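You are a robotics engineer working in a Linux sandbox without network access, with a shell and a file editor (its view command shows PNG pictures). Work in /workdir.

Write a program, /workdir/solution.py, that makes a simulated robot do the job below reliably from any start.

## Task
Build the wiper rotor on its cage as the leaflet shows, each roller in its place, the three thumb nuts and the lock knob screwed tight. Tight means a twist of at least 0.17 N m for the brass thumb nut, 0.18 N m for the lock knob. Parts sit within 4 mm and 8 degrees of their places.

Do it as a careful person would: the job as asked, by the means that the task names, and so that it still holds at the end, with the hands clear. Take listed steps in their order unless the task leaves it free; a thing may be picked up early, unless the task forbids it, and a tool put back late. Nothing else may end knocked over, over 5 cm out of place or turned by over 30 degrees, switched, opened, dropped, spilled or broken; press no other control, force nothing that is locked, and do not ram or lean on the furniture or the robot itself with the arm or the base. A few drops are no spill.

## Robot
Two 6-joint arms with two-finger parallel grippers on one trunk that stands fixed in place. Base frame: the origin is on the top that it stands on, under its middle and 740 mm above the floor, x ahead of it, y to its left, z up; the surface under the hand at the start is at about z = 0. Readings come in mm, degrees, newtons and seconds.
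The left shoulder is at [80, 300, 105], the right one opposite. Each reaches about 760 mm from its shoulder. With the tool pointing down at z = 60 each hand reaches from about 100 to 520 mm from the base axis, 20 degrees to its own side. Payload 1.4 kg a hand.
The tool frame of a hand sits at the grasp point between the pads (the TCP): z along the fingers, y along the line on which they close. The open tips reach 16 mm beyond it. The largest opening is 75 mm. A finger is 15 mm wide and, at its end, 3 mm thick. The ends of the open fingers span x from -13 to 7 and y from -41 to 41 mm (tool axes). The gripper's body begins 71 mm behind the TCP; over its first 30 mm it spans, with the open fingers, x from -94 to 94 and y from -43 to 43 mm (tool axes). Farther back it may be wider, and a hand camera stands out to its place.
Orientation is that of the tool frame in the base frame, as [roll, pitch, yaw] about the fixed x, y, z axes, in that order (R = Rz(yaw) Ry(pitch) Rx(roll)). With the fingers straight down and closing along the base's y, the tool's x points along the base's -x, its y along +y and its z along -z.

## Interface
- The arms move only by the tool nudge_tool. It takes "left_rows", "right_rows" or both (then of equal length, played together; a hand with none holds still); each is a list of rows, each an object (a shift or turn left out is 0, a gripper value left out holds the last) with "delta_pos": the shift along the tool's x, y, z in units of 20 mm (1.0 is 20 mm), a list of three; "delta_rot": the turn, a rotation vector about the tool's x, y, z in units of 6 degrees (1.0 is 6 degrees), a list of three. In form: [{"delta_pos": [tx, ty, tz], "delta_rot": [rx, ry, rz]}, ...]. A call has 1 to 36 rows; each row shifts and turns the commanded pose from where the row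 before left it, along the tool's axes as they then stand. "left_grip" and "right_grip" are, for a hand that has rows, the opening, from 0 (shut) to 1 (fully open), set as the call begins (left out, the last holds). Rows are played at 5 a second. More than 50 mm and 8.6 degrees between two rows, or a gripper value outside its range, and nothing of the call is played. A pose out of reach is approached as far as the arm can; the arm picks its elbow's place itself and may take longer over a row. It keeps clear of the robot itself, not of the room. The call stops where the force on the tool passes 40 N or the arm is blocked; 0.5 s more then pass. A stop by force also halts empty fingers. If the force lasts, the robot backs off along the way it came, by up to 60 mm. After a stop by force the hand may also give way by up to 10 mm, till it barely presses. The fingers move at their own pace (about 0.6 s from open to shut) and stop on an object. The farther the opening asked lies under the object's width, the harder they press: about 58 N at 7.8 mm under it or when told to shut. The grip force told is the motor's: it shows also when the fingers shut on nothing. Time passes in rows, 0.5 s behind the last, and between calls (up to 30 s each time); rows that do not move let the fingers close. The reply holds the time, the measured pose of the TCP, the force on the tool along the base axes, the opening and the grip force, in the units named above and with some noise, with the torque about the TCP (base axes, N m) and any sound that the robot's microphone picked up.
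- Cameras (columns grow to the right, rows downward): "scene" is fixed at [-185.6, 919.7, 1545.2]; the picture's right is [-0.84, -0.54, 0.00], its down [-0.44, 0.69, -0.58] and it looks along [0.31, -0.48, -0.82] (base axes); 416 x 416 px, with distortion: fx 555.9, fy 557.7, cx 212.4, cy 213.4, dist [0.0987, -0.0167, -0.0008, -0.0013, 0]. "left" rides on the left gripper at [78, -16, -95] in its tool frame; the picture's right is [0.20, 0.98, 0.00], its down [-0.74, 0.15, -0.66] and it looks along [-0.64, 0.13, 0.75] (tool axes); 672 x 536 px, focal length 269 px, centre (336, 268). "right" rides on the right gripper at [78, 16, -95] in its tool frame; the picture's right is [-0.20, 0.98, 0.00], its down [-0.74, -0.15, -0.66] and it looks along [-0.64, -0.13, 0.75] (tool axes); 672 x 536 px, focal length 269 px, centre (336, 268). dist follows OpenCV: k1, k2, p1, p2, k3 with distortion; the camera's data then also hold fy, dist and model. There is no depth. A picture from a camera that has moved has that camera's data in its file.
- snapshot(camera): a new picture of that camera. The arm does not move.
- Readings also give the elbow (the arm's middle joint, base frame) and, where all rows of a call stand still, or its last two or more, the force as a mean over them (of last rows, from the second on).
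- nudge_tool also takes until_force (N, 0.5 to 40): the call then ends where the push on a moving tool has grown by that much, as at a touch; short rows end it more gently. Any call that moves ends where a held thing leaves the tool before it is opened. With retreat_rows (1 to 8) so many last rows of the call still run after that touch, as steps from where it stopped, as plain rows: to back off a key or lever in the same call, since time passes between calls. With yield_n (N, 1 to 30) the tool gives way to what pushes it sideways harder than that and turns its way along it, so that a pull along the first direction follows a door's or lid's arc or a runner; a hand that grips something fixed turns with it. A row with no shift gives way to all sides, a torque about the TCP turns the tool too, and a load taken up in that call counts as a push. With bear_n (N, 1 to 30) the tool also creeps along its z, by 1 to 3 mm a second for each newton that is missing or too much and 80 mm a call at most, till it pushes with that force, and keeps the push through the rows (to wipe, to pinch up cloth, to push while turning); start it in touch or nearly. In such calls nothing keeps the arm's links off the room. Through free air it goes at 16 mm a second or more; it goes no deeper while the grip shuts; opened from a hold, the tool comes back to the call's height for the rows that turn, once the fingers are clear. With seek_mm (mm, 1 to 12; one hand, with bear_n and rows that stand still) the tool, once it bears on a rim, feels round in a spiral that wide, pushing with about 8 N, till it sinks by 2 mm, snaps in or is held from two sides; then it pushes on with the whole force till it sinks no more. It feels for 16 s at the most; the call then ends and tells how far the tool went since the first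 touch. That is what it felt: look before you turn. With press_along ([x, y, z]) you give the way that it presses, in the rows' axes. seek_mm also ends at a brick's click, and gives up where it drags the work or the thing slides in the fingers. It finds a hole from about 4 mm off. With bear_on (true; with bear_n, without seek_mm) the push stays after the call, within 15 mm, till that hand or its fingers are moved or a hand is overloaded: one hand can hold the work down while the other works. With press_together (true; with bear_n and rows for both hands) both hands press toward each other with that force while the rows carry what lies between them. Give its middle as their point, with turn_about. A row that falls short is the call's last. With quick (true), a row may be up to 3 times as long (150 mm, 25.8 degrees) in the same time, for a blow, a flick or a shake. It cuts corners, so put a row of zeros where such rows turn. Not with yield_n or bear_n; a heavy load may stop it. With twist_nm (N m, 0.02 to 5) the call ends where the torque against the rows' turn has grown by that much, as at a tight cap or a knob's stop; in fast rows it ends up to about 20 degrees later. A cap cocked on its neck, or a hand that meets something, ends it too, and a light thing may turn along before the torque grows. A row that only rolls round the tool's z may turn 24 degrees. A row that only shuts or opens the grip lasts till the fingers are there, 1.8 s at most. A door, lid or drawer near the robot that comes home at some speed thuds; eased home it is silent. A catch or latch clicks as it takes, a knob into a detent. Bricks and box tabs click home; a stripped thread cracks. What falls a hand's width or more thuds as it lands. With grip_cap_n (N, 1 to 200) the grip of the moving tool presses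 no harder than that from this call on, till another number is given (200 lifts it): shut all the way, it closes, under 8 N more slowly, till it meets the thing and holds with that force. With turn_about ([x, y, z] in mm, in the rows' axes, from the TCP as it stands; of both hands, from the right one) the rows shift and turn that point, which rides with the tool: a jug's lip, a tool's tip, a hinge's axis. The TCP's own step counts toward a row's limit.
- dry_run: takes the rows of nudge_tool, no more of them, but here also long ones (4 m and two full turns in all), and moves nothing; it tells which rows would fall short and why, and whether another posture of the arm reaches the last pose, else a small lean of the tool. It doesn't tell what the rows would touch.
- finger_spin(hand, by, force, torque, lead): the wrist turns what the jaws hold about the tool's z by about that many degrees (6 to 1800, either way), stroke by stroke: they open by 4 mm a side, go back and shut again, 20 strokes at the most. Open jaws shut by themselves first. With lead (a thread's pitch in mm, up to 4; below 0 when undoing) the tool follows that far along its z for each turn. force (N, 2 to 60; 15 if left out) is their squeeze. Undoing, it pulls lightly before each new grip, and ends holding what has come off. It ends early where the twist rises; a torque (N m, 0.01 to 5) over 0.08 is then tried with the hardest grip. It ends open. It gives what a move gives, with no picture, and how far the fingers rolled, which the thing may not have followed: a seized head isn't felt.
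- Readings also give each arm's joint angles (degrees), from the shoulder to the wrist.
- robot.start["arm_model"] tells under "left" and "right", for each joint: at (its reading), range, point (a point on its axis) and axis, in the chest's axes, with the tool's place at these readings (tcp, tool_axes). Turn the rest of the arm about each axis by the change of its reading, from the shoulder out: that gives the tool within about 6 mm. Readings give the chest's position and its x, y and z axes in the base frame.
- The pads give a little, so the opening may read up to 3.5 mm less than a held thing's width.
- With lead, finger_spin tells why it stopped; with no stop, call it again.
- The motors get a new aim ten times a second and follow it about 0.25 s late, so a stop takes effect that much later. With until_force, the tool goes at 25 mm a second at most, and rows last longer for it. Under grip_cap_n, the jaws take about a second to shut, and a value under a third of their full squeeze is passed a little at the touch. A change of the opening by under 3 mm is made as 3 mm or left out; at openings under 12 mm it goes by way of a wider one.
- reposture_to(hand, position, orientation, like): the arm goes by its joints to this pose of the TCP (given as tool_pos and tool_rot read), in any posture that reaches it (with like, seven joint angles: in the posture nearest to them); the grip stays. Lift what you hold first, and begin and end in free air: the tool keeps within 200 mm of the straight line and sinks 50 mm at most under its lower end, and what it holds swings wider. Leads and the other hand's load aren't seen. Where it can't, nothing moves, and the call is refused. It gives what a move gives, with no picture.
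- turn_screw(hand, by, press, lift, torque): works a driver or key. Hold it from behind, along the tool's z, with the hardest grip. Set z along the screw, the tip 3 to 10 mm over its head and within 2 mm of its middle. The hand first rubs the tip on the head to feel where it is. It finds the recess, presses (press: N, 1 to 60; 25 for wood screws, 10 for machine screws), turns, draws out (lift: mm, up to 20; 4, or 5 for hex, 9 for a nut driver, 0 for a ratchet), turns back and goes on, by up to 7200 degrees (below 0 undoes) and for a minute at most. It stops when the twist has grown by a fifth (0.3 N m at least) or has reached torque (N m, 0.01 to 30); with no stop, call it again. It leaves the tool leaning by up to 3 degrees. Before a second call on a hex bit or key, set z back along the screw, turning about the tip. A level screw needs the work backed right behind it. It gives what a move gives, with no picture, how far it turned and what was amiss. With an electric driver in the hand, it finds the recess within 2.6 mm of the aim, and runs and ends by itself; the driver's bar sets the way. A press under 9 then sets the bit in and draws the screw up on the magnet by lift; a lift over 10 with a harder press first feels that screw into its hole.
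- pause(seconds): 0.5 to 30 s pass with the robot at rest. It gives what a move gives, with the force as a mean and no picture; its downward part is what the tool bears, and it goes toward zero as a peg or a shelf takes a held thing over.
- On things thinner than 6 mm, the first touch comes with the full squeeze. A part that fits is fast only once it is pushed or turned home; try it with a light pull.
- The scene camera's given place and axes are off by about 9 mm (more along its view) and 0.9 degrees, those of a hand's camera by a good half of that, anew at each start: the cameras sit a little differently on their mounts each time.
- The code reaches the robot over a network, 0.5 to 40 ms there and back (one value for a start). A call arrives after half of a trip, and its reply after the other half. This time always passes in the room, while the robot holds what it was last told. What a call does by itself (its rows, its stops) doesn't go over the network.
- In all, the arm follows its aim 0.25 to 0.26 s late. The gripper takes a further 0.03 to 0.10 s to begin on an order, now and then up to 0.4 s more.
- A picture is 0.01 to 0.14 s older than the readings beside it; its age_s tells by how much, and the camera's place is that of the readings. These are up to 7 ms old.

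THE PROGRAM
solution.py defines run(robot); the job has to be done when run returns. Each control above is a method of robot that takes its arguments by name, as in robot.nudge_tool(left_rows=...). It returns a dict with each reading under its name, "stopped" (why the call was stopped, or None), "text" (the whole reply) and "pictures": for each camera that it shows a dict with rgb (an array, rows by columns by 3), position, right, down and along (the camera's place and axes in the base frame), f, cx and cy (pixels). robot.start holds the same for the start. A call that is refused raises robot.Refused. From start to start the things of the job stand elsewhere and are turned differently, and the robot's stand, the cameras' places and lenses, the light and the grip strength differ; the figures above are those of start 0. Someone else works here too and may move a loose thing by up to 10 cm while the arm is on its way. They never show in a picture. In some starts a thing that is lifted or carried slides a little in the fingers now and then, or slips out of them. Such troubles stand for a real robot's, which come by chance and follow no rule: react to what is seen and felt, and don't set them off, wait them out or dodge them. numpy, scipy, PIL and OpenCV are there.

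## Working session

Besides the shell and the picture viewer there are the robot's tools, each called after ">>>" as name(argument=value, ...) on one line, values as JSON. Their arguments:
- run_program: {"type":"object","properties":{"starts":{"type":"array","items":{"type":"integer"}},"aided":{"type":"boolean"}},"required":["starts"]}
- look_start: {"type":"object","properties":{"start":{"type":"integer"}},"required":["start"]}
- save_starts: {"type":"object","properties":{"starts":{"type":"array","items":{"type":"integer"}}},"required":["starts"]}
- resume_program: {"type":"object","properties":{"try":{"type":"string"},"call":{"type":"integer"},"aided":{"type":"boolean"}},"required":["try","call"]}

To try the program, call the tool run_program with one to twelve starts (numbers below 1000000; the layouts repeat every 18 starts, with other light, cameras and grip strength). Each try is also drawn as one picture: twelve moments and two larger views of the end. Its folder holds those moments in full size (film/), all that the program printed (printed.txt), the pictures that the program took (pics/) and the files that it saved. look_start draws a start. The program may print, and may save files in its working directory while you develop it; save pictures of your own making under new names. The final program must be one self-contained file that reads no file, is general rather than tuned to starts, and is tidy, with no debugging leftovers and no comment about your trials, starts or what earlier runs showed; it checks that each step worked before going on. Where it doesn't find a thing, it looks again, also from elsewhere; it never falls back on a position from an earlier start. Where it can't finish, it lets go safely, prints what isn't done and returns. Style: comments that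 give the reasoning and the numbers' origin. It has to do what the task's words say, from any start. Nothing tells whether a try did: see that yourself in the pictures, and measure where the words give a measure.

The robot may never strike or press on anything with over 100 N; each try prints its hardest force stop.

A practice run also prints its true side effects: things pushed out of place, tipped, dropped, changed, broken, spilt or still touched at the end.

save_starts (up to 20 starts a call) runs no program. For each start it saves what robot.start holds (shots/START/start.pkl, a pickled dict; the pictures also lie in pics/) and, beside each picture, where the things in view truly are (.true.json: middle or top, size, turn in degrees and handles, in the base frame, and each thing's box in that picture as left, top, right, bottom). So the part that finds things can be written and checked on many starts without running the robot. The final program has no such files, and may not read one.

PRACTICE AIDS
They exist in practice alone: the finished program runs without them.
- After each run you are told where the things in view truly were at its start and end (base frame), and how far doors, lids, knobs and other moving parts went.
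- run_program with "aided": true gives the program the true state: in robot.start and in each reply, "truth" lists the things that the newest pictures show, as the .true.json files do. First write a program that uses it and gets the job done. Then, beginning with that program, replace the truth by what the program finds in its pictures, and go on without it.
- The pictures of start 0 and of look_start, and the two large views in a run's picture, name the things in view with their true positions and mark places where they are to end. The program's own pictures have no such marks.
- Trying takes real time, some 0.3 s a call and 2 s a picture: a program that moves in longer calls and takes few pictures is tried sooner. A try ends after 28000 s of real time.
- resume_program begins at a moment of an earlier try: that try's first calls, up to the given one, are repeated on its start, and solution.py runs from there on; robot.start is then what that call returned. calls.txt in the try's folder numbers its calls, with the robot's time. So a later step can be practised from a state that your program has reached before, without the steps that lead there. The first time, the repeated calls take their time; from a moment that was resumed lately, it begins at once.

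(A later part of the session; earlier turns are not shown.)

```bash
cd /workdir && cat src/e_move.py src/f_calib.py; cat finds.py inject.py hooks.py exp.py
```

```text
# ---------------------------------------------------------------- keeping clear of things


def surface(thing, spacing=5.0):
    """Points all over a thing, in the world."""
    rings = []
    for x, y, radius, bottom, top, bore in thing.shape.solids:
        levels = np.linspace(bottom, top, int((top - bottom) / spacing) + 2)
        lids = [(r, z) for r in np.arange(bore, radius - 2, spacing) for z in (bottom, top)]
        for r, z in [(radius, z) for z in levels] + lids:
            rings.append(circle(r, z, (x, y), max(6, int(2 * np.pi * r / spacing)))[:, :3])
    return apply(thing.T, np.vstack(rings))


def limb_balls(arm, q):
    """The arm behind the gripper as a row of balls: their middles in the world and their radii."""
    places, axes, T = arm.chain(arm.true_joints(q))
    limbs = [(places[0] - Z * 90, places[0], 50), (places[1], places[2], 45), (places[2], places[3], 45),
             (places[3], places[4], 42), (places[4], places[4] + 55 * arm.side * axes[4], 35),
             (places[4], apply(T, [-44, 0, -110]), 34),
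             (apply(T, [-15, 0, -125]), apply(T @ arm.told_mount, [0, 0, -25]), 12)]
    middles = [np.linspace(a, b, int(np.linalg.norm(b - a) / (0.6 * r)) + 2) for a, b, r in limbs]
    return apply(arm.foot(), np.vstack(middles)), np.repeat([r for _, _, r in limbs], [len(m) for m in middles])


CAMERA_BOX = box((-16, 16), (-16, 16), (2, -36))  # in the camera's frame
TIP_FACES, ROOT_FACES, CARRIAGE_FACES, CAMERA_FACES = map(faces, (FINGER_TIP, FINGER_ROOT, CARRIAGE, CAMERA_BOX))


def outside(planes, points):
    """How far the nearest point is from a convex body, at the least."""
    return (points @ planes[:, :3].T + planes[:, 3]).max(axis=1).min(initial=99.0)


def balls(*rods):
    """Rows of balls (x, y, z, radius) along rods, each given by its two ends and its radius."""
    return np.vstack([np.c_[np.linspace(a, b, count), np.full(count, radius)] for a, b, radius in rods
                      for count in [int(math.dist(a, b) / max(0.6 * radius, 9)) + 2]])


# The robot keeps its hands out of some room round its own body.  These sizes, and those in from_robot, are fitted
# to where dry_run draws the line; they give it to about 8 mm.  They are for the right hand, in its tool frame.
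FINGER_BALLS = balls(((8, 5, 17), (9, 25, -41), 0), ((-7, 5, 17), (-60, 25, -41), 0), ((2, 19, -65), (-90, 19, -65), 11))
HAND_BALLS = balls(*[((-8, y, -80), (-85, y, -80), 16) for y in (31, -31)], ((-44, 0, -110), (-44, 0, -166), 34),
                   ((85, 25, -112), (90, 16, -116), 14), ((0, 5, -111), (76, 10, -105), 11))
TRUNK_LEAN = np.array([-0.28, 0, 1])


def from_robot(arm, q, gap):
    """How far the hand stays outside the room that the robot keeps free round itself.  The other arm counts as parked."""
    places, axes, T = arm.chain(q)
    finger, above = FINGER_BALLS + [0, gap / 2, 0, 0], 60 * arm.side * axes[4]
    hand = np.vstack([finger, finger * [1, -1, 1, 1], HAND_BALLS * [1, -arm.side, 1, 1]])
    wrist = balls((places[3], places[4], 32), (places[3] + above, places[4] + above, 38))
    points, radii = np.vstack([apply(T, hand[:, :3]), wrist[:, :3]]), np.r_[hand[:, 3], wrist[:, 3]]
    # How far each point is beyond the sides and the top of an arm's foot (a box) and of the trunk's (a drum).
    x, y, z = points.T
    feet = [abs(x - 60) - 34, abs(abs(y) - 300) - 104, z - 57], [np.hypot(x, y) - 49, z - 48]
    away = [np.linalg.norm(np.maximum(beyond, 0), axis=0) + np.minimum(np.max(beyond, axis=0), 0) for beyond in feet]
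    away.append(from_line(points, np.array([21, 0, 50]), np.array([-243, 0, 700])) - 18)
    for shoulder, pivot, elbow in (places[:3], arm.parked[:3] * [1, -1, 1]):
        away += [from_line(points, 2 * shoulder - pivot, pivot) - 44, from_line(points, pivot, elbow) - 42]
    return (np.array(away) - radii).min()


class Obstacles:
    """Points on everything that a hand has to keep clear of."""

    def __init__(self, points):
        self.points = np.vstack(points)
        self.nudge = 0.0  # by how much the fingertips may push things aside
        self.tree = cKDTree(self.points)

    def from_gripper(self, arm, T, gap):
        """The least distance of gripper and camera from things; for all but the fingertips also from the table."""
        near = self.points[self.tree.query_ball_point(apply(T, [0, 0, -60]), 170)]
        local = apply(inv(T), near)
        folded = np.c_[local[:, 0], abs(local[:, 1]) - gap / 2, local[:, 2]]
        camera = T @ arm.told_mount
        return min(outside(TIP_FACES, folded) + self.nudge, outside(ROOT_FACES, folded), outside(CARRIAGE_FACES, local),
                   outside(CAMERA_FACES, apply(inv(camera), near)),
                   apply(camera, CAMERA_BOX)[:, 2].min(), apply(T, np.vstack(gripper_outline(gap)[2:]))[:, 2].min())

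    def from_limbs(self, arm, q):
        middles, radii = limb_balls(arm, q)
        moving = slice(8, None)  # the first balls are the arm's foot and shoulder
        return min((self.tree.query(middles[moving], distance_upper_bound=150)[0] - radii[moving]).min(),
                   (middles[moving, 2] - radii[moving]).min())

    def from_arm(self, arm, q, gap):
        return min(self.from_gripper(arm, arm.tool(q), gap), self.from_limbs(arm, q), from_robot(arm, q, gap) + 7)

    def clearance(self, arm, q, gap, load=None):
        """The least distance of the arm, and of a load given by points in the tool frame, from things and table."""
        T = arm.tool(q)
        least = min(self.from_arm(arm, q, gap), apply(T, [0, 0, 16])[2])
        if load is not None:
            load = apply(T, load)
            least = min(least, self.tree.query(load, distance_upper_bound=60)[0].min(), load[:, 2].min())
        return least


# ---------------------------------------------------------------- moving a hand

# Shoulder, elbow and wrist angles that carry the hand about 250 and 370 mm above the table.
HIGH_POSTURES = np.array([[-5.0, 80, 85], [-20, 80, 70]])
# A joint's turn by one degree moves the hand by about so many mm.
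LEVER = np.array([7.0, 7, 6, 4.5, 3.5, 2.5])


def span(q0, q1):
    return float(np.linalg.norm((q1 - q0) * LEVER))


def eased(count):
    """Shares of a way that begin and end slowly, so that the trailing arm neither cuts corners nor swings."""
    rows = np.arange(count)
    pace = np.minimum(np.minimum(rows, rows[::-1]) * 0.4 + 0.25, 1)
    return np.cumsum(pace) / pace.sum()


class Hand:
    def __init__(self, robot, name):
        self.robot, self.name = robot, name
        start = robot.start
        picture = start["pictures"][name]
        camera = pose(picture["position"], np.array([picture["right"], picture["down"], picture["along"]]).T)
        self.arm = Arm(1 if name == "left" else -1, inv(self.told_pose(start)) @ camera)
        self.note(start)
        # Rows go on from the last commanded pose, which no reading gives; "aim" keeps track of it.
        self.aim = self.q.copy()
        self.lag = np.zeros(6)  # by how much the aim has to lead the readings
        self.opening = self.gap
        self.held = None  # a Thing whose pose is in the tool frame
        self.refused = []  # postures that have not worked out in the present step

    def told_pose(self, reply):
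        roll, pitch, yaw = reply[self.name + "_tool_rot"]
        return pose(reply[self.name + "_tool_pos"], rmat(Z * yaw) @ rmat(Y * pitch) @ rmat(X * roll))

    def note(self, reply):
        self.reply = reply
        # The tool's pose is read to 0.1 mm, which is finer than the joints' own readings of 0.1 degrees.
        self.q = self.arm.read_joints(self.told_pose(reply))
        if self.q is None:
            self.q = np.delete(np.array(reply[self.name + "_joint angles"], float), 2)
        self.gap = reply[self.name + "_finger_gap"]
        self.force = np.array(reply.get(self.name + "_mean force", reply[self.name + "_contact_force"]), float)
        self.torque = np.array(reply[self.name + "_ft_torque"], float)

    @property
    def tool(self):
        return self.arm.tool(self.q)

    @property
    def goal(self):
        """The world pose that the tool was last sent to."""
        return self.arm.tool(self.aim - self.lag)

    def holds(self):
        """Whether shut fingers have a part between them: all parts read 17 mm or more, the rods 8."""
        return self.gap > 12

    def look(self):
        picture = self.robot.snapshot(camera=self.name)["pictures"][self.name]
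        return View(self.arm, self.q, self.gap, picture)

    def length(self, q0, q1):
        """The way between two postures as a share of the longest row, 50 mm or 8.6 degrees, less a margin."""
        step = between(self.arm.read_pose(q0), self.arm.read_pose(q1))
        return max(np.linalg.norm(step[:3]) / 49, np.linalg.norm(step[3:]) / 8.45)

    def rows(self, goals):
        poses = [self.arm.read_pose(q) for q in [self.aim] + [q + self.lag for q in goals]]
        steps = [inv(a) @ b for a, b in zip(poses, poses[1:])]
        return {self.name + "_rows": [{"delta_pos": (s[:3, 3] / 20).tolist(), "delta_rot": (rvec(s) / 6).tolist()} for s in steps]}

    def play(self, goals, opening=None, **options):
        """Sends the hand through joint readings, one a row.  Returns why it ended early, or None."""
        if opening is not None:
            self.opening = opening
            options[self.name + "_grip"] = float(np.clip(opening / 75, 0, 1))
        goals = [q for a, b in zip([self.aim - self.lag] + goals, goals) for q in np.linspace(a, b, 2 + int(self.length(a, b)))[1:]]
        for first in range(0, len(goals), 36):
            some = goals[first:first + 36]
            aims = [self.aim] + [q + self.lag for q in some]
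            try:
                self.note(self.robot.nudge_tool(**self.rows(some), **options))
            except self.robot.Refused as refusal:
                return str(refusal)
            self.aim = aims[-1]
            short = re.search(r".*(out of reach|short by).*", self.reply["text"])
            why = self.reply["stopped"] or (short and short.group(0))
            if short:
                self.refused.append(goals[-1])
            if why:
                # The command is left about where the tool got to on its way.
                way = np.vstack([np.linspace(a, b, 20) for a, b in zip(aims, aims[1:])])
                self.aim = self.q if "the measured one" in why else min(way, key=lambda q: span(q, self.q))
                return why
        return None

    def allowed(self, goals):
        """Whether the robot will go through these readings.  Where they come near its body, it is asked."""
        if min(from_robot(self.arm, q, self.opening) for q in goals) > 25:
            return True
        some = [goals[i] for i in np.unique(np.linspace(0, len(goals) - 1, 36).round().astype(int))]
        return "short" not in self.robot.dry_run(**self.rows(some))["text"]

    def still(self, rows):
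        return [self.aim - self.lag] * rows

    def move(self, goals, opening=None):
        why = self.play(goals, opening)
        if why:
            raise Failed(f"the {self.name} arm was stopped: {why}")

    def grip(self, opening):
        self.move(self.still(4), opening)

    def joint_rows(self, q0, q1):
        # A row may have 50 mm and 8.6 degrees.  A part is carried at half that pace, so as not to fling it.
        longest = 48 if self.held is None else 24
        for count in range(int(span(q0, q1) / 80) + 2, 400):
            goals = [q0 + share * (q1 - q0) for share in eased(count)]
            poses = [self.arm.read_pose(q) for q in [q0] + goals]
            steps = np.array([between(a, b) for a, b in zip(poses, poses[1:])])
            if np.linalg.norm(steps[:, :3], axis=1).max() < longest and np.linalg.norm(steps[:, 3:], axis=1).max() < 8.4:
                return goals

    def line_rows(self, T, step):
        """Readings along the straight line to the world pose T; None if the arm cannot follow it."""
        start = self.goal
        twist = between(start, T)
        count = int(max(np.linalg.norm(twist[:3]) / step, np.linalg.norm(twist[3:]) / 4)) + 1
        goals = [self.arm.solve(twisted(start, twist * (i + 1) / count), 0.3) for i in range(count)]
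        return None if any(q is None for q in goals) else goals

    def line(self, T, step=12.0):
        goals = self.line_rows(T, step)
        if goals is None:
            raise Failed(f"the {self.name} arm cannot follow a straight line from here")
        self.move(goals)

    def posture(self, T):
        q = self.arm.solve(T, 0.3)
        if q is None:
            raise Failed(f"the {self.name} arm cannot reach far enough")
        return q

    def route(self, target, obstacles, gap, margin=25.0):
        """The corners of a short way in joint space that keeps the margin, save near its two ends."""
        start = self.aim - self.lag
        load = None if self.held is None else surface(self.held, 8)
        ends = [(q, obstacles.clearance(self.arm, q, gap, load)) for q in (start, target)]
        known = {}

        def free(a, b):
            def allowed(q):
                needed = min([margin] + [clear - 1.5 + margin / 200 * span(q, end) for end, clear in ends])
                return obstacles.clearance(self.arm, q, gap, load) >= needed
            key = a.tobytes() + b.tobytes()
            if key not in known:
                way = np.linspace(a, b, int(span(a, b) / 20) + 2)[1:]
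                known[key] = all(map(allowed, way[2::5])) and all(map(allowed, way))
            return known[key]

        def raised(share, height, posture):
            q = start + share * (target - start)
            q[1:4] += height * (posture - q[1:4])
            return q

        lifts = [(0.2, HIGH_POSTURES[0])] + [(height, posture) for posture in HIGH_POSTURES for height in (0.4, 0.7, 1)]
        ways = [[]] + [[raised(share, *lift)] for share in np.linspace(0, 1, 5) for lift in lifts]
        ways += [[raised(a, *first), raised(1 - b, *second)] for a in (0, 0.2) for b in (0, 0.2)
                 for first in lifts for second in lifts]
        # In a tight corner the hand first has to back out, straight up or along its fingers; likewise at the other end.
        exits = [[out for T in [self.arm.tool(q)] for by in (Z, -T[:3, 2], Z - T[:3, 2]) for length in (45, 90)
                  for out in [self.arm.solve(shifted(T, unit(by) * length))] if out is not None and free(q, out)]
                 for q in (start, target)]
        ways.sort(key=lambda way: sum(map(span, [start] + way, way + [target])))
        # Where none of these will do, ways by chance may.
        chance = np.random.default_rng(0)

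        def detour():
            middle = [raised(share, *lifts[chance.integers(7)]) + chance.normal(0, chance.choice([1, 100]) / LEVER)
                      for share in np.sort(chance.random(chance.integers(1, 3)))]
            first, last = ([out[chance.integers(len(out))]] if out else [] for out in exits)
            return first + middle + last

        for way in ways + [detour() for _ in range(400)]:
            if all(room(q) > 1 and q[2] > 32 for q in way) and all(map(free, [start] + way, way + [target])):
                return way + [target]
        return None

    def travel(self, target, obstacles, opening=None, then=()):
        """Goes to a posture by a free way, provided that the robot will also go on to the postures in "then"."""
        gap = max(self.gap, self.opening, opening or 0)
        corners = self.route(target, obstacles, gap) or self.route(target, obstacles, gap, 12)
        if corners is None:
            self.refused.append(target)
            raise Blocked(f"there is no free way for the {self.name} arm")
        starts = [self.aim - self.lag] + corners
        rows = [q for a, b in zip(starts, corners) for q in self.joint_rows(a, b)]
        if then and opening is not None and from_robot(self.arm, then[-1], opening) < 25 and opening != self.opening:
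            self.grip(opening)
        if not self.allowed(rows + list(then)):
            self.refused.append(([target] + list(then))[-1])
            raise Blocked(f"the {self.name} arm would come too near the robot's body")
        self.settle(target, rows, opening)

    def approach_rows(self, q):
        """A last small swing into q that is the same each time, so that friction and play always lie alike.

        Shoulder, elbow and wrist pitch turn as they do when the hand goes down, which is what comes next.
        """
        lower = self.arm.solve(shifted(self.arm.tool(q), -Z * 3), -5)
        sense = np.ones(6) if lower is None else np.where(lower < q, -1.0, 1.0)
        sense[[0, 4, 5]] = 1
        back = q - sense * np.minimum([0.9, 0.7, 0.9, 0.9, 1.0, 1.0], np.maximum(np.where(sense > 0, q - LOW, HIGH - q) - 0.5, 0))
        return sense, [back, back] + [back + share * (q - back) for share in (0.4, 0.7, 0.9, 1, 1)]

    def settle(self, q, rows=(), opening=None):
        """Plays the rows, then swings into q.  Returns the twist by which the tool missed it."""
        sense, swing = self.approach_rows(q)
        # Coming in like that, each joint stays about a third of a degree short of its command.
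        self.lag = 0.33 * sense
        self.move(list(rows) + swing, opening)
        # What is left over is mostly a drift of the command; booking it so takes it out of the next move.
        self.aim = self.q + self.lag
        return between(self.tool, self.arm.tool(q))


# ---------------------------------------------------------------- calibration

# What a calibrated arm still misses in a single picture (mm and degrees).
SLACK = np.array([0.4, 0.4, 0.4, 0.08, 0.08, 0.08])


def blobs(mask, least):
    count, _, stats, middles = cv2.connectedComponentsWithStats(mask)
    return [middles[i] for i in range(1, count) if stats[i, cv2.CC_STAT_AREA] >= least]


def find_dots(view):
    """The pixels of the red and the yellow dot and the jig's pose that they give, or None.

    Brown rollers, brass nuts and the leaflet's drawings have like colours, so a pair counts only at about
    the right distance and with the grey plate round both dots.
    """
    reds, yellows, grey = blobs(view.coloured("red dot"), 8), blobs(view.coloured("yellow dot"), 8), view.coloured("grey")
    apart = DOTS["red"] - DOTS["yellow"]
    plate = np.vstack([circle(14, 10, DOTS[name])[:, :3] for name in ("red", "yellow")]
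                      + [polygon([(0, -72), (55, -72), (55, 72), (0, 72)], 10, 10)[:, :3]])
    best, found = 0.7, None
    for pair in ([red, yellow] for red in reds for yellow in yellows):
        a, b = view.on_level(pair, 10)
        scale = np.linalg.norm(a - b) / np.linalg.norm(apart)
        if not 0.8 < scale < 1.25:
            continue
        turn = rmat(Z * (heading(a - b) - heading(apart)))
        T = pose((a + b) / 2 - turn @ (DOTS["red"] + DOTS["yellow"]) / 2 * [scale, scale, 1], turn)
        pixel, _ = view.locate(apply(T, plate * [scale, scale, 1]))
        score = grey[pixel].mean()
        if score > best:
            best, found = score, (np.array(pair), T)
    return found


def error_rows(function, errors):
    """The twist of a pose for a unit change of each of the arm's errors."""
    here = function(errors)
    return np.array([between(here, function(errors + step)) for step in 0.01 * np.eye(len(errors))]).T / 0.01


def calibrate_on_dots(arm, sightings):
    """The first, rough fit of the arm's errors: to the middles of two dots in each picture."""
    dots = np.array([DOTS["red"], DOTS["yellow"]])
    index = np.arange(len(arm.errors))
    for noise in (20, 10, 5, 3, 2, 1.5, 1.5):
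        equations = Equations(len(index))
        equations.expect(index, ERROR_MEAN - arm.errors, ERROR_SPREAD)
        for view, pixels in sightings:
            def seen(errors):
                view.T = arm.camera(view.q, errors)
                return view.project(dots)[0].ravel()
            rows = np.array([seen(arm.errors + step) - seen(arm.errors) for step in 0.01 * np.eye(len(index))]).T / 0.01
            missed = pixels.ravel() - seen(arm.errors)
            equations.add(index, rows, missed, 1 / (noise ** 2 + missed ** 2))
        arm.errors = arm.errors + equations.solve()


def fingers_in(view):
    """The two fingers as things, where the calibration puts them."""
    return [Thing("finger", finger_shape(sign), view.tool @ pose(Y * sign * view.gap / 2)) for sign in (1, -1)]


def calibrate_on_edges(arm, views, finger_views, jig, reaches):
    """Fits the arm's errors, along with each picture's slack, to the edges of the jig and of the fingers."""
    own = np.arange(len(arm.errors))
    slack_index = len(own) + np.arange(6 * len(views)).reshape(-1, 6)
    chains = [error_rows(lambda e: arm.camera(view.q, e), arm.errors) for view in views]
    for reach in reaches:
        equations = Equations(len(own) + slack_index.size)
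        equations.expect(own, ERROR_MEAN - arm.errors, ERROR_SPREAD)
        for view, chain, index in zip(views, chains, slack_index):
            view.update(view.slack)
            equations.expect(index, -view.slack, SLACK)
            match = Match(view, jig, reach)
            rows = -match.rows(view.eye)
            equations.add(np.r_[own, index], np.c_[rows @ chain, rows], match.offset, match.weights())
        for view in finger_views:
            to_world = np.kron(np.eye(2), view.tool[:3, :3])
            for finger in fingers_in(view):
                match = Match(view, finger, 2 * reach, masked=False)
                equations.add(own[MOUNT], -match.rows(view.eye) @ to_world, match.offset, match.weights())
        step = equations.solve()
        arm.errors = arm.errors + step[own]
        for view, index in zip(views, slack_index):
            view.slack = view.slack + step[index]
    for view in views:
        view.update(view.slack)


# replays the searches of runs: python3 finds.py run...
from picks import *
import dev
dev.LOG_=lambda *a:None
def events(run):
    out=[]; step=None; lines=open(f'runs/{run}/printed.txt').read().split('-----')[0].split('\n'); cur=None
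    for line in lines:
        m=re.match(r'!!\[(\d+) \S+\] (?:Trouble with|While lowering) the (\w+ \w+).*(TEST DROP|left the tool|slipped)',line)
        if m: cur=[int(m[1]),kind_named(m[2]),None]; out.append(cur)
        m=re.match(r'\[(\d+) \S+\] way',line)
        if m and cur and cur[2] is None: cur[2]=int(m[1])
    return out
if __name__=='__main__':
  for run in sys.argv[1:]:
    R=runlog(run); E=events(run)
    if not E: continue
    b=bench_at(R); ground=b.ground
    if ground is None:
        A,V=replay(run,('round',)); ground=ground_points(V['left']+V['right'],b.table(),b.loose); del V
    for c0,kind,c1 in E:
        b=state_before(R,c0); b.ground=ground; L=[l for l in R['log'] if c0<l['call']<=(c1 or 1e9)][:20]
        k=max(k for k in R['marks'] if k!='fixed' and k<=c0); P=[e for e in pick_events(run) if k<e[0]<c0]
        w=apply(b.base,P[0][3]); gone=min([p for p in b.loose if p.kind is kind],key=lambda p:np.linalg.norm(p.at-w),default=None)
        if gone: b.loose.remove(gone)
        b.missing=lambda:[kind] if len(b.loose)==n else []
        n=len(b.loose); t=time.time(); used=0
        for l in L:
            b.views.append(view_of(l)); used+=1
            if used>3 and used<10 and b.find_in(Patch(b.views[3].tool[:3,3]-330,b.views[3].tool[:3,3]+330)): break
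        else: b.find_in(b.table())
        tr={(tuple(t['centre']),t['tilt']) for l in L for t in l['truth'] or [] if kind.name in t['name'] and t['centre'][2]<40 and not any(np.linalg.norm((apply(b.base,t['centre'])-p.at)[:2])<14 for p in b.loose[:n]+b.mounted)}
        print(run[4:],c0,kind.name,used,'/',len(L),[(round(p.score,2),np.round(apply(inv(b.base),p.middle)).astype(int).tolist(),round(p.tilt)) for p in b.loose[n:]],'true',tr,round(time.time()-t),flush=True)
# ---- development only: lets go of parts on their way, to practise finding them again
DROP={'rng':None,'plan':None}
_begin=BEGIN_; _settle=Hand.settle
def BEGIN_(b,step):
    _begin(b,step)
    if DROP['rng'] is None: DROP['rng']=np.random.default_rng(int(abs(sum(ROBOT[0].start['left_tool_pos'])*1000+sum(ROBOT[0].start['right_tool_pos'])*10)))
    r=DROP['rng']; p={RING:.4,SPIDER:.5,NUT:.35,DISC:.6,COUPLING:.6,KNOB:.6}.get(step.kind,.09)
    DROP['plan']=r.random() if r.random()<p else None
def settle(self,q,rows=(),opening=None):
    if self.held is not None and DROP['plan'] is not None and len(rows)>8:
        k=max(1,int(DROP['plan']**1.3*(len(rows)-3))); DROP['plan']=None
        self.move(list(rows[:k])); why=self.play(list(rows[k:k+2]),self.gap+20); self.play(self.still(3),0)
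        T=inv(self.arm.foot())@self.tool
        raise Failed('TEST DROP at %s'%np.round(T[:3,3]))
    return _settle(self,q,rows,opening)
Hand.settle=settle
# ---- development only
import pickle,time,os,base64,zlib
np.set_printoptions(precision=2,suppress=True,linewidth=220)
LOG=[]; TAG=['']; WALL={}; ROBOT=[None]; MARKS={}
def LOG_(*a): print('[%d %.0fs]'%(ROBOT[0].n,ROBOT[0].t),*[round(x,2) if isinstance(x,float) else x for x in a])
def look(self):
    r=self.robot.snapshot(camera=self.name); pic=r['pictures'][self.name]
    v=View(self.arm,self.q,self.gap,pic)
    LOG.append(dict(h=self.name,q=self.q,gap=self.gap,tag=TAG[0],aim=self.aim.copy(),t=self.reply['t'],call=ROBOT[0].n,truth=r.get('truth'),errors=self.arm.errors.copy(),placement=self.arm.placement,mount=self.arm.told_mount,
        held=self.held and (self.held.kind.name,self.held.T.copy()),pic=dict(rgb=cv2.imencode('.png',np.asarray(pic['rgb'],np.uint8))[1].tobytes(),f=pic['f'],cx=pic['cx'],cy=pic['cy'])))
    v.n=len(LOG)-1
    return v
Hand.look=look
def save(**k): pickle.dump(dict(log=LOG,marks=MARKS,**k),open('log.pkl','wb'))
class Timed:
    def __init__(s,r): s.r=r; s.start=r.start; s.Refused=r.Refused; WALL['t0']=time.time(); s.n=0; s.t=0; ROBOT[0]=s; s.truth=None
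    def fake(s):
        s.start=dict(s.start,pictures={h:dict(position=np.zeros(3),right=X,down=Y,along=Z) for h in ('left','right')}); return s
    def __getattr__(s,n):
        f=getattr(s.r,n)
        def g(**k):
            t=time.time(); s.n+=1; o=f(**k); [print('SOUND',o[x]) for x in o if 'sound' in x or 'heard' in x]; WALL[n]=WALL.get(n,0)+time.time()-t; s.t=o.get('t',s.t); s.truth=o.get('truth') or s.truth; return o
        return g
def wall(): print('wall %.0f cpu %.0f'%(time.time()-WALL['t0'],time.process_time()),{k:round(v) for k,v in WALL.items() if k!='t0'})
def things_out(ps): return [(p.kind.name,p.T.copy()) for p in ps]
def things_in(ps): return [[k for k in KINDS if k.name==n][0].at(T) for n,T in ps]
def mark(b,name,**extra):
    "keeps all that a resumed try needs"
    if 'fixed' not in MARKS: MARKS['fixed']=[np.round(p*4).astype(np.int16) for p in b.fixed+[b.ground]]
    MARKS[ROBOT[0].n]=dict(name=name,call=ROBOT[0].n,base=b.base,loose=things_out(b.loose),mounted=things_out(b.mounted),extra=extra,
        hands=[dict(errors=h.arm.errors.copy(),placement=h.arm.placement,mount=h.arm.told_mount,aim=h.aim.copy(),lag=h.lag.copy(),opening=h.opening,q=h.q.copy(),gap=h.gap,held=things_out([h.held] if h.held else [])) for h in b.hands])
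    LOG_('MARK',name)
def restore(robot):
    "the embedded state whose postures are those of robot.start"
    class Stub(Hand):
        def note(s,r):
            if 'left_tool_pos' in r: Hand.note(s,r)
    robot.fake(); b=Bench(robot)
    S=min(STATE,key=lambda S:sum(span(h.q,d['q']) for h,d in zip(b.hands,S['hands']))+abs(S.get('t',0)-robot.start['t'])*('t' in S))
    b.base=S['base']; b.loose=things_in(S['loose']); b.mounted=things_in(S['mounted']); b.fixed=[p/4 for p in S['fixed']]; robot.n=S['call']; robot.t=robot.start['t']
    for h,d in zip(b.hands,S['hands']):
        h.arm.errors,h.arm.placement,h.arm.told_mount,h.aim,h.lag,h.opening=d['errors'],d['placement'],d['mount'],d['aim'],d['lag'],d['opening']
        h.held=(things_in(d['held'])+[None])[0]
    print('restored',S['name'],S['call'],[round(span(h.q,d['q']),1) for h,d in zip(b.hands,S['hands'])])
    return b,S
def tr(name): return [(t['centre'],t['yaw'],t['tilt'],t['foot_top_z']) for t in ROBOT[0].truth or [] if name in t['name'] and t['foot_top_z'][0]>16]
job=run; NOTES=[]; _print=print
def print(*a,**k):
    s=' '.join(str(x) for x in a)
    if not s.startswith('['): NOTES.append('%d:%s'%(ROBOT[0].n,s[:130])); s='!![%d %.0fs] '%(ROBOT[0].n,ROBOT[0].t)+s
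    _print(s)
def BEGIN_(b,step): TAG[0]=step.name; mark(b,step.name)
def STROKE_(hand,step,why,turned,left,felt):
    if why or left<100 or felt: LOG_('stroke',round(turned),'left',round(left),'felt',felt,'gap',hand.gap,'tz',twist_about(hand,step.seat[:3,3]),why and why[:70])
def run(robot):
    TAG[0]='round'
    try: job(Timed(robot))
    finally:
        save(); _print('-'*2400); _print('\n'.join(NOTES[-8:])); _print('t',round(ROBOT[0].t),'wall %.0f cpu %.0f'%(time.time()-WALL['t0'],time.process_time()))
```

```bash
cd /workdir && ls runs | awk -F_ '{print $1}' | uniq -c | tail -12; grep -l . runs/*/printed.txt | wc -l; grep -E '^!!.*(left the tool|slipped)' runs/*/printed.txt | grep -v 'TEST DROP' | cut -c1-170 | tail -50
```

```text
      1 016
      1 017
      4 018
      4 019
      2 020
     12 021
      6 022
      4 023
      8 024
      3 025
      3 026
      8 027
84
runs/021_start19/printed.txt:!![407 1107s] Trouble with the drive spider on the rods: the right arm was stopped: stopped in row 6 (right hand): the held thing left the to
runs/021_start21/printed.txt:!![137 388s] Trouble with the medium roller in layer 2 of the green rod: the left arm was stopped: stopped in row 9 (left hand): the held thi
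runs/021_start22/printed.txt:!![139 402s] Trouble with the medium roller in layer 2 of the green rod: the right arm was stopped: stopped in row 5 (right hand): the held t
runs/021_start22/printed.txt:!![150 432s] Trouble with the medium roller in layer 2 of the green rod: the right arm was stopped: stopped in row 9 (right hand): the held t
runs/021_start23/printed.txt:!![303 781s] Trouble with the drive spider on the rods: the left arm was stopped: stopped in row 11 (left hand): the held thing left the tool
runs/021_start29/printed.txt:!![325 824s] Trouble with the drive spider on the rods: the right arm was stopped: stopped in row 20 (right hand): the held thing left the to
runs/022_start32/printed.txt:!![88 250s] Trouble with the thumb nut on the green rod: the left arm was stopped: stopped in row 16 (left hand): the held thing left the too
runs/022_start34/printed.txt:!![323 956s] Trouble with the spreader disc on the shaft: the right arm was stopped: stopped in row 6 (right hand): the held thing left the t
runs/022_start34/printed.txt:!![375 1144s] Trouble with the spreader disc on the shaft: the right arm was stopped: stopped in row 15 (right hand): the held thing left the
runs/024_start36/printed.txt:!![172 426s] Trouble with the guide ring on the rods: the right arm was stopped: stopped in row 14 (right hand): the held thing left the tool
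runs/024_start53/printed.txt:!![169 413s] Trouble with the guide ring on the rods: the right arm was stopped: stopped in row 6 (right hand): the held thing left the tool;
runs/024_start53/printed.txt:!![551 1402s] Trouble with the thumb nut on the yellow rod: the left arm was stopped: stopped in row 21 (left hand): the held thing left the 
runs/026_start47/printed.txt:!![173 471s] The hands could not be cleared away: the right arm was stopped: stopped in row 7 (right hand): the held thing left the tool; the
runs/026_start50/printed.txt:!![177 482s] The hands could not be cleared away: the right arm was stopped: stopped in row 5 (right hand): the held thing left the tool; the
runs/027_start39/printed.txt:!![297 691s] Trouble with the short roller in layer 4 of the yellow rod: the left arm was stopped: stopped in row 7 (left hand): the held thi
runs/027_start39/printed.txt:!![331 783s] Trouble with the drive spider on the rods: the right arm was stopped: stopped in row 9 (right hand): the held thing left the too
runs/027_start40/printed.txt:!![554 1384s] Trouble with the thumb nut on the red rod: the left arm was stopped: stopped in row 10 (left hand): the held thing left the too
runs/027_start41/printed.txt:!![301 744s] Trouble with the long roller in layer 3 of the yellow rod: the left arm was stopped: stopped in row 8 (left hand): the held thin
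runs/027_start41/printed.txt:!![528 1451s] Trouble with the long roller in layer 4 of the green rod: the right arm was stopped: stopped in row 9 (right hand): the held th
runs/027_start46/printed.txt:!![205 526s] Trouble with the guide ring on the rods: the right arm was stopped: stopped in row 3 (right hand): the held thing left the tool;
```

```bash
cd /workdir && cat build.py late.py picks.py plan_all.py ed.py; sed -n 1,200p dev.py
```

```text
import glob,sys
s=''.join(open(f).read() for f in sorted(glob.glob('/workdir/src/*.py')))
s=s.rstrip()+'\n'
for f in sys.argv[1:]: s+='\n\n'+open(f).read()
compile(s,'solution.py','exec'); open('/workdir/solution.py','w').write(s); print(len(s.split('\n')),'lines')

import symtable,builtins,ast,re
top=symtable.symtable(s,'s','exec'); known={x.get_name() for x in top.get_symbols() if x.is_assigned() or x.is_imported() or x.is_namespace()}|set(dir(builtins))
def walk(t):
    for x in t.get_symbols():
        if x.is_global() and x.is_referenced() and x.get_name() not in known: print('UNDEFINED',x.get_name(),'in',t.get_name())
    for c in t.get_children(): walk(c)
walk(top)
if len(sys.argv)==1:
    for n in ast.walk(ast.parse(s)):
        if isinstance(n,(ast.FunctionDef,ast.ClassDef)) and len(re.findall(r'\b'+n.name+r'\b',s))<2 and n.name not in('run','__init__'): print('UNUSED',n.name)
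all_steps=leaflet_steps
def leaflet_steps(): return all_steps()[13:]
from dev import *
import re
def pick_events(run):
    "(call of the close picture, kind, tilt, place in base frame)"
    out=[]; way=None
    for line in open(f'runs/{run}/printed.txt'):
        m=re.match(r'\[(\d+) \S+\] way (\w+) \S+ \S+ (\S+) \[(.*?)\]',line)
        if m: way=(float(m[3]),np.array(m[4].split(),float))
        m=re.match(r'\[(\d+) \S+\] pick fit (\w+ \w+) (\S+)',line)
        if m and way: out.append((int(m[1]),kind_named(m[2]),way[0],way[1],float(m[3])))
    return out
exec(open('dev.py').read())
def fake_move(b,step,out):
    "plans and routes one part to its place"
    for k in range(12):
        parts=[p for p in b.loose if p.kind is step.kind]
        w=direct_way(b,step,parts) or relay_way(b,step,parts); h=w.hand; T=w.part.T@w.grip
        try: b.go(h,h.posture(shifted(T,Z*hover_for(w.part))),opening_for(w.part,w.grip),then=[h.posture(T)])
        except Blocked as e: out.append('B'+str(e)[:8]); continue
        b.loose.remove(w.part); g=from_above(step.kind,w.grip); h.held=step.kind.at(inv(g)); h.gap=h.opening=width_of(w.part,w.grip)-1.5
        if w.landing:
            out.append(f'[relay {step.kind.name} {h.name[0]}{w.rating:.0f} p{angle(T[:3,2],-Z):.0f} {apply(inv(b.base),w.part.at)[:2].round()}t{w.part.tilt:.0f}->{apply(inv(b.base),w.landing.at)[:2].round()}t{w.landing.tilt:.0f}]')
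            T=w.landing.T@w.grip; b.go(h,h.posture(shifted(T,Z*hover_for(w.landing))),then=[h.posture(T)]); h.held=None
            t=min(step.kind.tilts,key=lambda t:abs(t-w.landing.tilt)+100*(t>0 and w.landing.tilt<step.kind.catch+1)); ax=w.landing.T[:3,2]; ax=-ax if step.kind.either_way and ax[2]<0 else ax
            R=w.landing.T[:3,:3] if w.landing.tilt<.1 or w.landing.tilt>179.9 else rmat(unit(np.cross(Z,ax))*(t-w.landing.tilt))@w.landing.T[:3,:3]
            p=step.kind.resting(w.landing.middle*[1,1,0],R)
            if p.upright: p=step.kind.resting(p.middle*[1,1,0],rmat(Z*heading(R[:,0])))
            b.loose.append(p); continue
        out.append(f'{h.name[0]}{w.rating:.0f}')
        for i in range(4):
            o=place_option(h,g,step,b.obstacles(h,planning=True))
            if o is None: raise Failed('no place option')
            try: b.go(h,h.posture(step.at_height(step.entry+ABOVE,o[1])@g),then=[h.posture(step.at_height(step.entry,o[1])@g)]); h.held=None; return
            except Blocked as e: out.append('P'+str(e)[:8])
        raise Failed('blocked')
    raise Failed('rounds')
if __name__=='__main__' and sys.argv[0].endswith('plan_all.py'):
  for s in map(int,sys.argv[1:]):
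    b=layout(s); out=[]; t=time.time()
    for step in leaflet_steps():
        for h in b.hands: h.refused=[]
        try: fake_move(b,step,out)
        except (Failed,IndexError) as e: out.append(f'<<{step.name}: {e}>>'); b.hands[0].held=b.hands[1].held=None
        if step.threaded:
            try: h,g,lo,hi=widest_stroke(b,step); out.append(f'({h.name[0]}{angle(g[:3,2],-Z):.0f}:{hi-lo})'); b.go(h,h.posture(step.at_height(step.rest+16,(lo+hi)/2)@g),33)
            except Failed as e: out.append(f'<<{e}>>')
        b.mounted.append(step.kind.at(step.seat))
    print(s,*out,f'{time.time()-t:.0f}s',sum(h.rows for h in b.hands),flush=True)
def sub(f,a,b,n=1):
    p='/workdir/'+(f if '.' in f else [x for x in __import__('glob').glob('src/*.py') if x.startswith('src/'+f)][0]); s=open(p).read()
    assert s.count(a)>=1,('missing',f,a)
    assert n==0 or s.count(a)==n,('count',s.count(a),f,a)
    open(p,'w').write(s.replace(a,b))
def block(f,start,end,new):
    "replaces from the line that begins with start up to (not including) end"
    p='/workdir/'+[x for x in __import__('glob').glob('src/*.py') if x.startswith('src/'+f)][0]; s=open(p).read()
    assert s.count(start)==1,('start',s.count(start),start)
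    i=s.index(start); j=s.index(end,i+len(start)) if end else len(s)
    open(p,'w').write(s[:i]+new+s[j:])
# loads the program's sources into the caller's namespace, with helpers for offline work
import glob,pickle,sys,os,time
for _f in sorted(glob.glob('/workdir/src/*.py')): exec(compile(open(_f).read(),_f,'exec'))
from show import load
from scipy.spatial.transform import Rotation as Rot
np.set_printoptions(precision=2,suppress=True,linewidth=220)
View.rgb=property(lambda s: s.fine/np.float32(64))
def read_T(r,h): return pose(r[h+'_tool_pos'],Rot.from_euler('xyz',r[h+'_tool_rot'],degrees=True).as_matrix())
def cam_T(pic): return pose(pic['position'],np.array([pic['right'],pic['down'],pic['along']]).T)
def old_views(run,h,tags):
    L=[l for l in load(run) if l['cam']==h]
    A=Arm(1 if h=='left' else -1,inv(read_T(L[0]['r'],h))@cam_T(L[0]['pic']))
    return A,{t:[View(A,A.read_joints(read_T(l['r'],h)),l['r'][h+'_finger_gap'],l['pic']) for l in L if l['tag']==t] for t in tags}
def paint(view,things,k=2,masked=True,gamma=.8,mask=False):
    im=cv2.resize((255*(view.rgb/255)**gamma).astype(np.uint8),None,fx=k,fy=k,interpolation=cv2.INTER_CUBIC)
    if mask:
        cs=cv2.findContours(cv2.resize(view.open,None,fx=k,fy=k),cv2.RETR_LIST,cv2.CHAIN_APPROX_NONE)[0]; cv2.drawContours(im,cs,-1,(0,255,255),1)
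    for t in things:
        for p in Match(view,t,2,things,masked).pixels: cv2.circle(im,tuple(np.round((p+.5)*k-.5).astype(int).tolist()),1,(255,0,255),-1)
    return im
def runlog(run):
    R=pickle.load(open(f'/workdir/runs/{run}/log.pkl','rb'))
    return R
def pic_of(l):
    p=l['pic']
    return dict(p,rgb=cv2.imdecode(np.frombuffer(p['rgb'],np.uint8),1)) if isinstance(p['rgb'],bytes) else p
def view_of(l):
    A=Arm(1 if l['h']=='left' else -1,l['mount']); A.errors,A.placement=l['errors'].copy(),l['placement']
    return View(A,l['q'],l['gap'],pic_of(l))
def kind_named(n): return [k for k in KINDS if k.name==n][0]
def LOG_(*a): print(*a)
def put(im,name='a'): cv2.imwrite(f'/workdir/v/{name}.png',np.ascontiguousarray(im[...,::-1]))
def tile(ims,cols): 
    ims=list(ims)+[0*ims[0]]*(-len(ims)%cols); return np.vstack([np.hstack(ims[i:i+cols]) for i in range(0,len(ims),cols)])
def embed_marks(*pairs):
    out=[]
    for run,call in pairs:
        M=runlog(run)['marks']; out.append(dict(M[call],fixed=M['fixed']))
    embed(out)
def replay(run,tags=None,fresh=False):
    "views of a run, per hand, with arms as last logged (or uncalibrated)"
    L=runlog(run)['log']; arms={}; V={'left':[],'right':[]}
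    for l in L:
        A=arms[l['h']]=Arm(1 if l['h']=='left' else -1,l['mount'])
        if not fresh: A.errors,A.placement=l['errors'].copy(),l['placement']
    for n,l in enumerate(L):
        if tags is None or l['tag'] in tags:
            v=View(arms[l['h']],l['q'],l['gap'],pic_of(l)); v.n=n; v.tag=l['tag']; v.truth=l['truth']; V[l['h']].append(v)
    return arms,V
def calibrated(run):
    f=f'/workdir/v/cal_{run}.pkl'; A,V=replay(run,('round',),fresh=True)
    if os.path.exists(f):
        for h,(e,p,sl) in pickle.load(open(f,'rb')).items():
            A[h].errors,A[h].placement=e,p
            for v,s in zip(V[h],sl): v.update(s)
        return A,V
    for h in V:
        place_arm(A[h],V[h]); calibrate_on_edges(A[h],V[h],[],PLATE,(6,5,4,3)); calibrate_on_edges(A[h],V[h],[v for v in V[h] if v.gap>70],JIG,(4,3,3,2,2))
    pickle.dump({h:(A[h].errors,A[h].placement,[v.slack for v in V[h]]) for h in V},open(f,'wb'))
    return A,V
def truths(run):
    "every thing that the run's pictures showed, by first sighting"
    out=[]
    for l in runlog(run)['log']:
        for t in l['truth'] or []:
            if not any(t['name']==o['name'] and np.linalg.norm(np.subtract(t['centre'],o['centre']))<8 for o in out): out.append(t)
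    return out
def embed(obj,path='/workdir/state.py'):
    import base64,zlib
    open(path,'w').write('import base64,zlib,pickle\nSTATE=pickle.loads(zlib.decompress(base64.b64decode("%s")))\n'%base64.b64encode(zlib.compress(pickle.dumps(obj))).decode())
def fit_model(fn,p,spread,T,views,free=(3,3,.2,.2,.2,5),reaches=(6,5,4,3,3,2,2,2)):
    "fits a parametric shape and its pose to several views"
    names=list(p); x=np.array([p[k] for k in names],float); x0=x.copy(); sp=np.array([spread.get(k,2) for k in names]); T0=T
    mk=lambda x: fn(**dict(zip(names,x)))
    for reach in reaches:
        n=len(x); E=Equations(n+6+6*len(views)); E.expect(np.arange(n),x0-x,sp); E.expect(n+np.arange(6),between(T,T0),free)
        th=Thing('x',mk(x),T); alt=[mk(x+1e-4*e) for e in np.eye(n)]; ag=[]
        for i,v in enumerate(views):
            si=n+6+6*i+np.arange(6); E.expect(si,-v.slack,SLACK*1.5)
            m=Match(v,th,reach); eye=apply(inv(T),v.eye); o=th.shape.outline(eye)[:,:3]
            if not len(m.points): continue
            k=cKDTree(apply(T,o)).query(m.points)[1]
            J=np.array([((((a.outline(eye)[:,:3]-o)[k]/1e-4)@T[:3,:3].T)*m.gradient).sum(1) if len(a.outline(eye))==len(o) else 0*k for a in alt]).T
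            E.add(np.r_[np.arange(n+6),si],np.c_[J,m.rows(T[:3,3]),-m.rows(v.eye)],m.offset,m.weights()*4); ag.append(round(m.agreement()/len(m.points),2))
        s=E.solve(); x=x+s[:n]; T=twisted(T,s[n:n+6])
        for i,v in enumerate(views): v.update(v.slack+s[n+6+6*i:n+12+6*i])
    print({k:round(float(a),2) for k,a in zip(names,x)},'at',T[:3,3],rvec(T),ag)
    return Thing('x',mk(x),T)
def crop(view,things,c,size,out=400,dots=True,gamma=.7,masked=True):
    p,d=view.project(np.asarray(c,float)); r=view.f*size/d; k=out/(2*r)
    M=np.array([[k,0,out/2-k*p[0]],[0,k,out/2-k*p[1]]])
    im=cv2.warpAffine((255*(view.rgb/255)**gamma).astype(np.uint8),M,(out,out),flags=cv2.INTER_CUBIC)
    for t in things if dots else []:
        for q in Match(view,t,2,things,masked).pixels: cv2.circle(im,tuple(np.round((q-p)*k+out/2).astype(int).tolist()),1,(255,0,255),-1)
    return im
RUNS={int(r.split('start')[1]):r for r in ['007_start0','007_start15','007_start17']+[f'008_start{i}' for i in (2,3,4,5,6)]+[f'012_start{i}' for i in (1,7,8,9,10,11,12,13,14,16)]}
RUNS=dict(sorted(RUNS.items()))
def kind_of(name): return [k for k in KINDS if k.name in name][0] if any(k.name in name for k in KINDS) else None
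def world_truth(run,A):
    "true parts in the world frame, by the mean of both arms' idea of the base"
    out=[]
    for t in truths(run):
        k=kind_of(t['name'])
        if k: out.append((k,apply(base_of(A),t['centre'])*[1,1,0],t))
    return out
def base_of(A):
    l,r=[apply(A[h].foot(),A[h].shoulder) for h in ('left','right')]; R=rmat(Z*(heading(l-r)-90))
    return pose((l+r)/2*[1,1,0]-R@[60,0,0],R)
def found_parts(s): return [[k for k in KINDS if k.name==n][0].at(T) for n,T in pickle.load(open(f'/workdir/v/parts{s}.pkl','rb'))]
def mosaic(views,low,high,z=10,cell=1.):
    P=Patch.__new__(Patch); P.CELL=cell; P.__init__(low,high); acc=0; n=0
    for v in views:
        m=P.from_above(v,v.open,z)[...,None]*1./(np.sqrt((P.x-v.eye[0])**2+(P.y-v.eye[1])**2+v.eye[2]**2)[...,None]/300)**8
        acc=acc+m*np.dstack([P.from_above(v,np.ascontiguousarray(v.rgb[...,c]*MAT_COLOUR[c]/v.mat[c]),z) for c in range(3)]); n=n+m
    return np.clip(acc/(n+1e-9),0,255).astype(np.uint8)[::-1,::-1].copy()
class H:
    def __init__(s,name,arm): s.name=name; s.arm=arm; s.q=PARKED.copy(); s.gap=75
def crop2(view,part,hiders,c,size,out=330,masked=True,extra=()):
    im=crop(view,[],c,size,out); p,d=view.project(np.asarray(c,float)); k=out/(2*view.f*size/d)
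    for t,col in [(part,(255,0,255))]+[(e,(0,255,255)) for e in extra]:
        m=Match(view,t,2,hiders,masked)
        for q,o,s in zip(m.pixels,m.offset,m.strength): cv2.circle(im,tuple(np.round((q-p)*k+out/2).astype(int).tolist()),1,col if abs(o)<1 and s>.3 else (255,255,0),-1)
    return im
def held_at(l): return kind_named(l['held'][0]).at(l['held'][1].copy())
def regauge(R,call,size=32,out=400):
    "replays the gauge whose picture was this call"
    l=[l for l in R['log'] if l['call']==call][0]; v=view_of(l); b=bench_at(R,max(k for k in R['marks'] if k!='fixed' and k<=call))
    h=[h for h in b.hands if h.name==l['h']][0]; h.q=l['q']; h.gap=l['gap']; h.held=held_at(l); h.look=lambda: v
    gauge(b,h); part=h.held.kind.at(h.tool@h.held.T); hid=[JIG]+b.mounted+[part,Gripper(v.tool,v.gap)]
    return crop2(v,part,hid,part.at+Z*min(0,part.kind.height/2-6),size,out,masked=False,extra=[ROD_TIPS])
class FH(Hand):
    def __init__(s,name,arm,q=PARKED): s.name=name; s.arm=arm; s.q=q.copy(); s.aim=q.copy(); s.lag=np.zeros(6); s.gap=s.opening=75; s.held=None; s.rows=0; s.refused=[]
    def allowed(s,goals): return min(from_robot(s.arm,q,s.opening) for q in goals)>-4
    def play(s,goals,opening=None,**k):
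        s.q=goals[-1].copy(); s.aim=s.q+s.lag; s.rows+=len(goals)
        if opening is not None: s.gap=s.opening=opening
def bench_at(R,call=None):
    M=R['marks']; S=M[call or min(k for k in M if k!='fixed')]; b=Bench.__new__(Bench); b.hands=[]
    for n,d in zip(('left','right'),S['hands']):
        A=Arm(1 if n=='left' else -1,d['mount']); A.errors,A.placement=d['errors'],d['placement']; h=FH(n,A,d['q']); h.gap=d['gap']; h.opening=d['opening']; b.hands.append(h)
        h.held=kind_named(d['held'][0][0]).at(d['held'][0][1]) if d['held'] else None
    b.active=b.hands[0]; b.doubted=[]; b.pending=None; b.views=[]; b.base=S['base']; b.fixed=[p/4 for p in M['fixed'][:4]]; b.ground=M['fixed'][4]/4 if len(M['fixed'])>4 else None; b.chance=np.random.default_rng(0); b.loose,b.mounted=[[kind_named(n).at(T) for n,T in S[k]] for k in ('loose','mounted')]
    return b
def layout(s):
    "a bench with fake hands for a surveyed layout"
    f=f'/workdir/v/bench{s}.pkl'
    if not os.path.exists(f):
        A,V=calibrated(RUNS[s]); b=Bench.__new__(Bench); b.hands=[FH(h,A[h]) for h in ('left','right')]; b.base=base_frame(b.hands)
        fixed=fixed_points(V['left']+V['right'],b.table(),b.base,found_parts(s))
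        pickle.dump(([(A[h].told_mount,A[h].errors,A[h].placement) for h in ('left','right')],fixed),open(f,'wb'))
    arms,fixed=pickle.load(open(f,'rb')); b=Bench.__new__(Bench); b.hands=[]
    for n,side,(m,e,p) in zip(('left','right'),(1,-1),arms):
        A=Arm(side,m); A.errors,A.placement=e,p; b.hands.append(FH(n,A))
    b.base=base_frame(b.hands); b.fixed=fixed; b.loose=found_parts(s); b.mounted=[]; b.active=b.hands[0]; b.doubted=[]; b.pending=None; b.views=[]; b.chance=np.random.default_rng(0)
    return b
def state_before(R,call): return bench_at(R,max(k for k in R['marks'] if k!='fixed' and k<=call))
def shot(R,call): return [l for l in R['log'] if l['call']==call][0]
```

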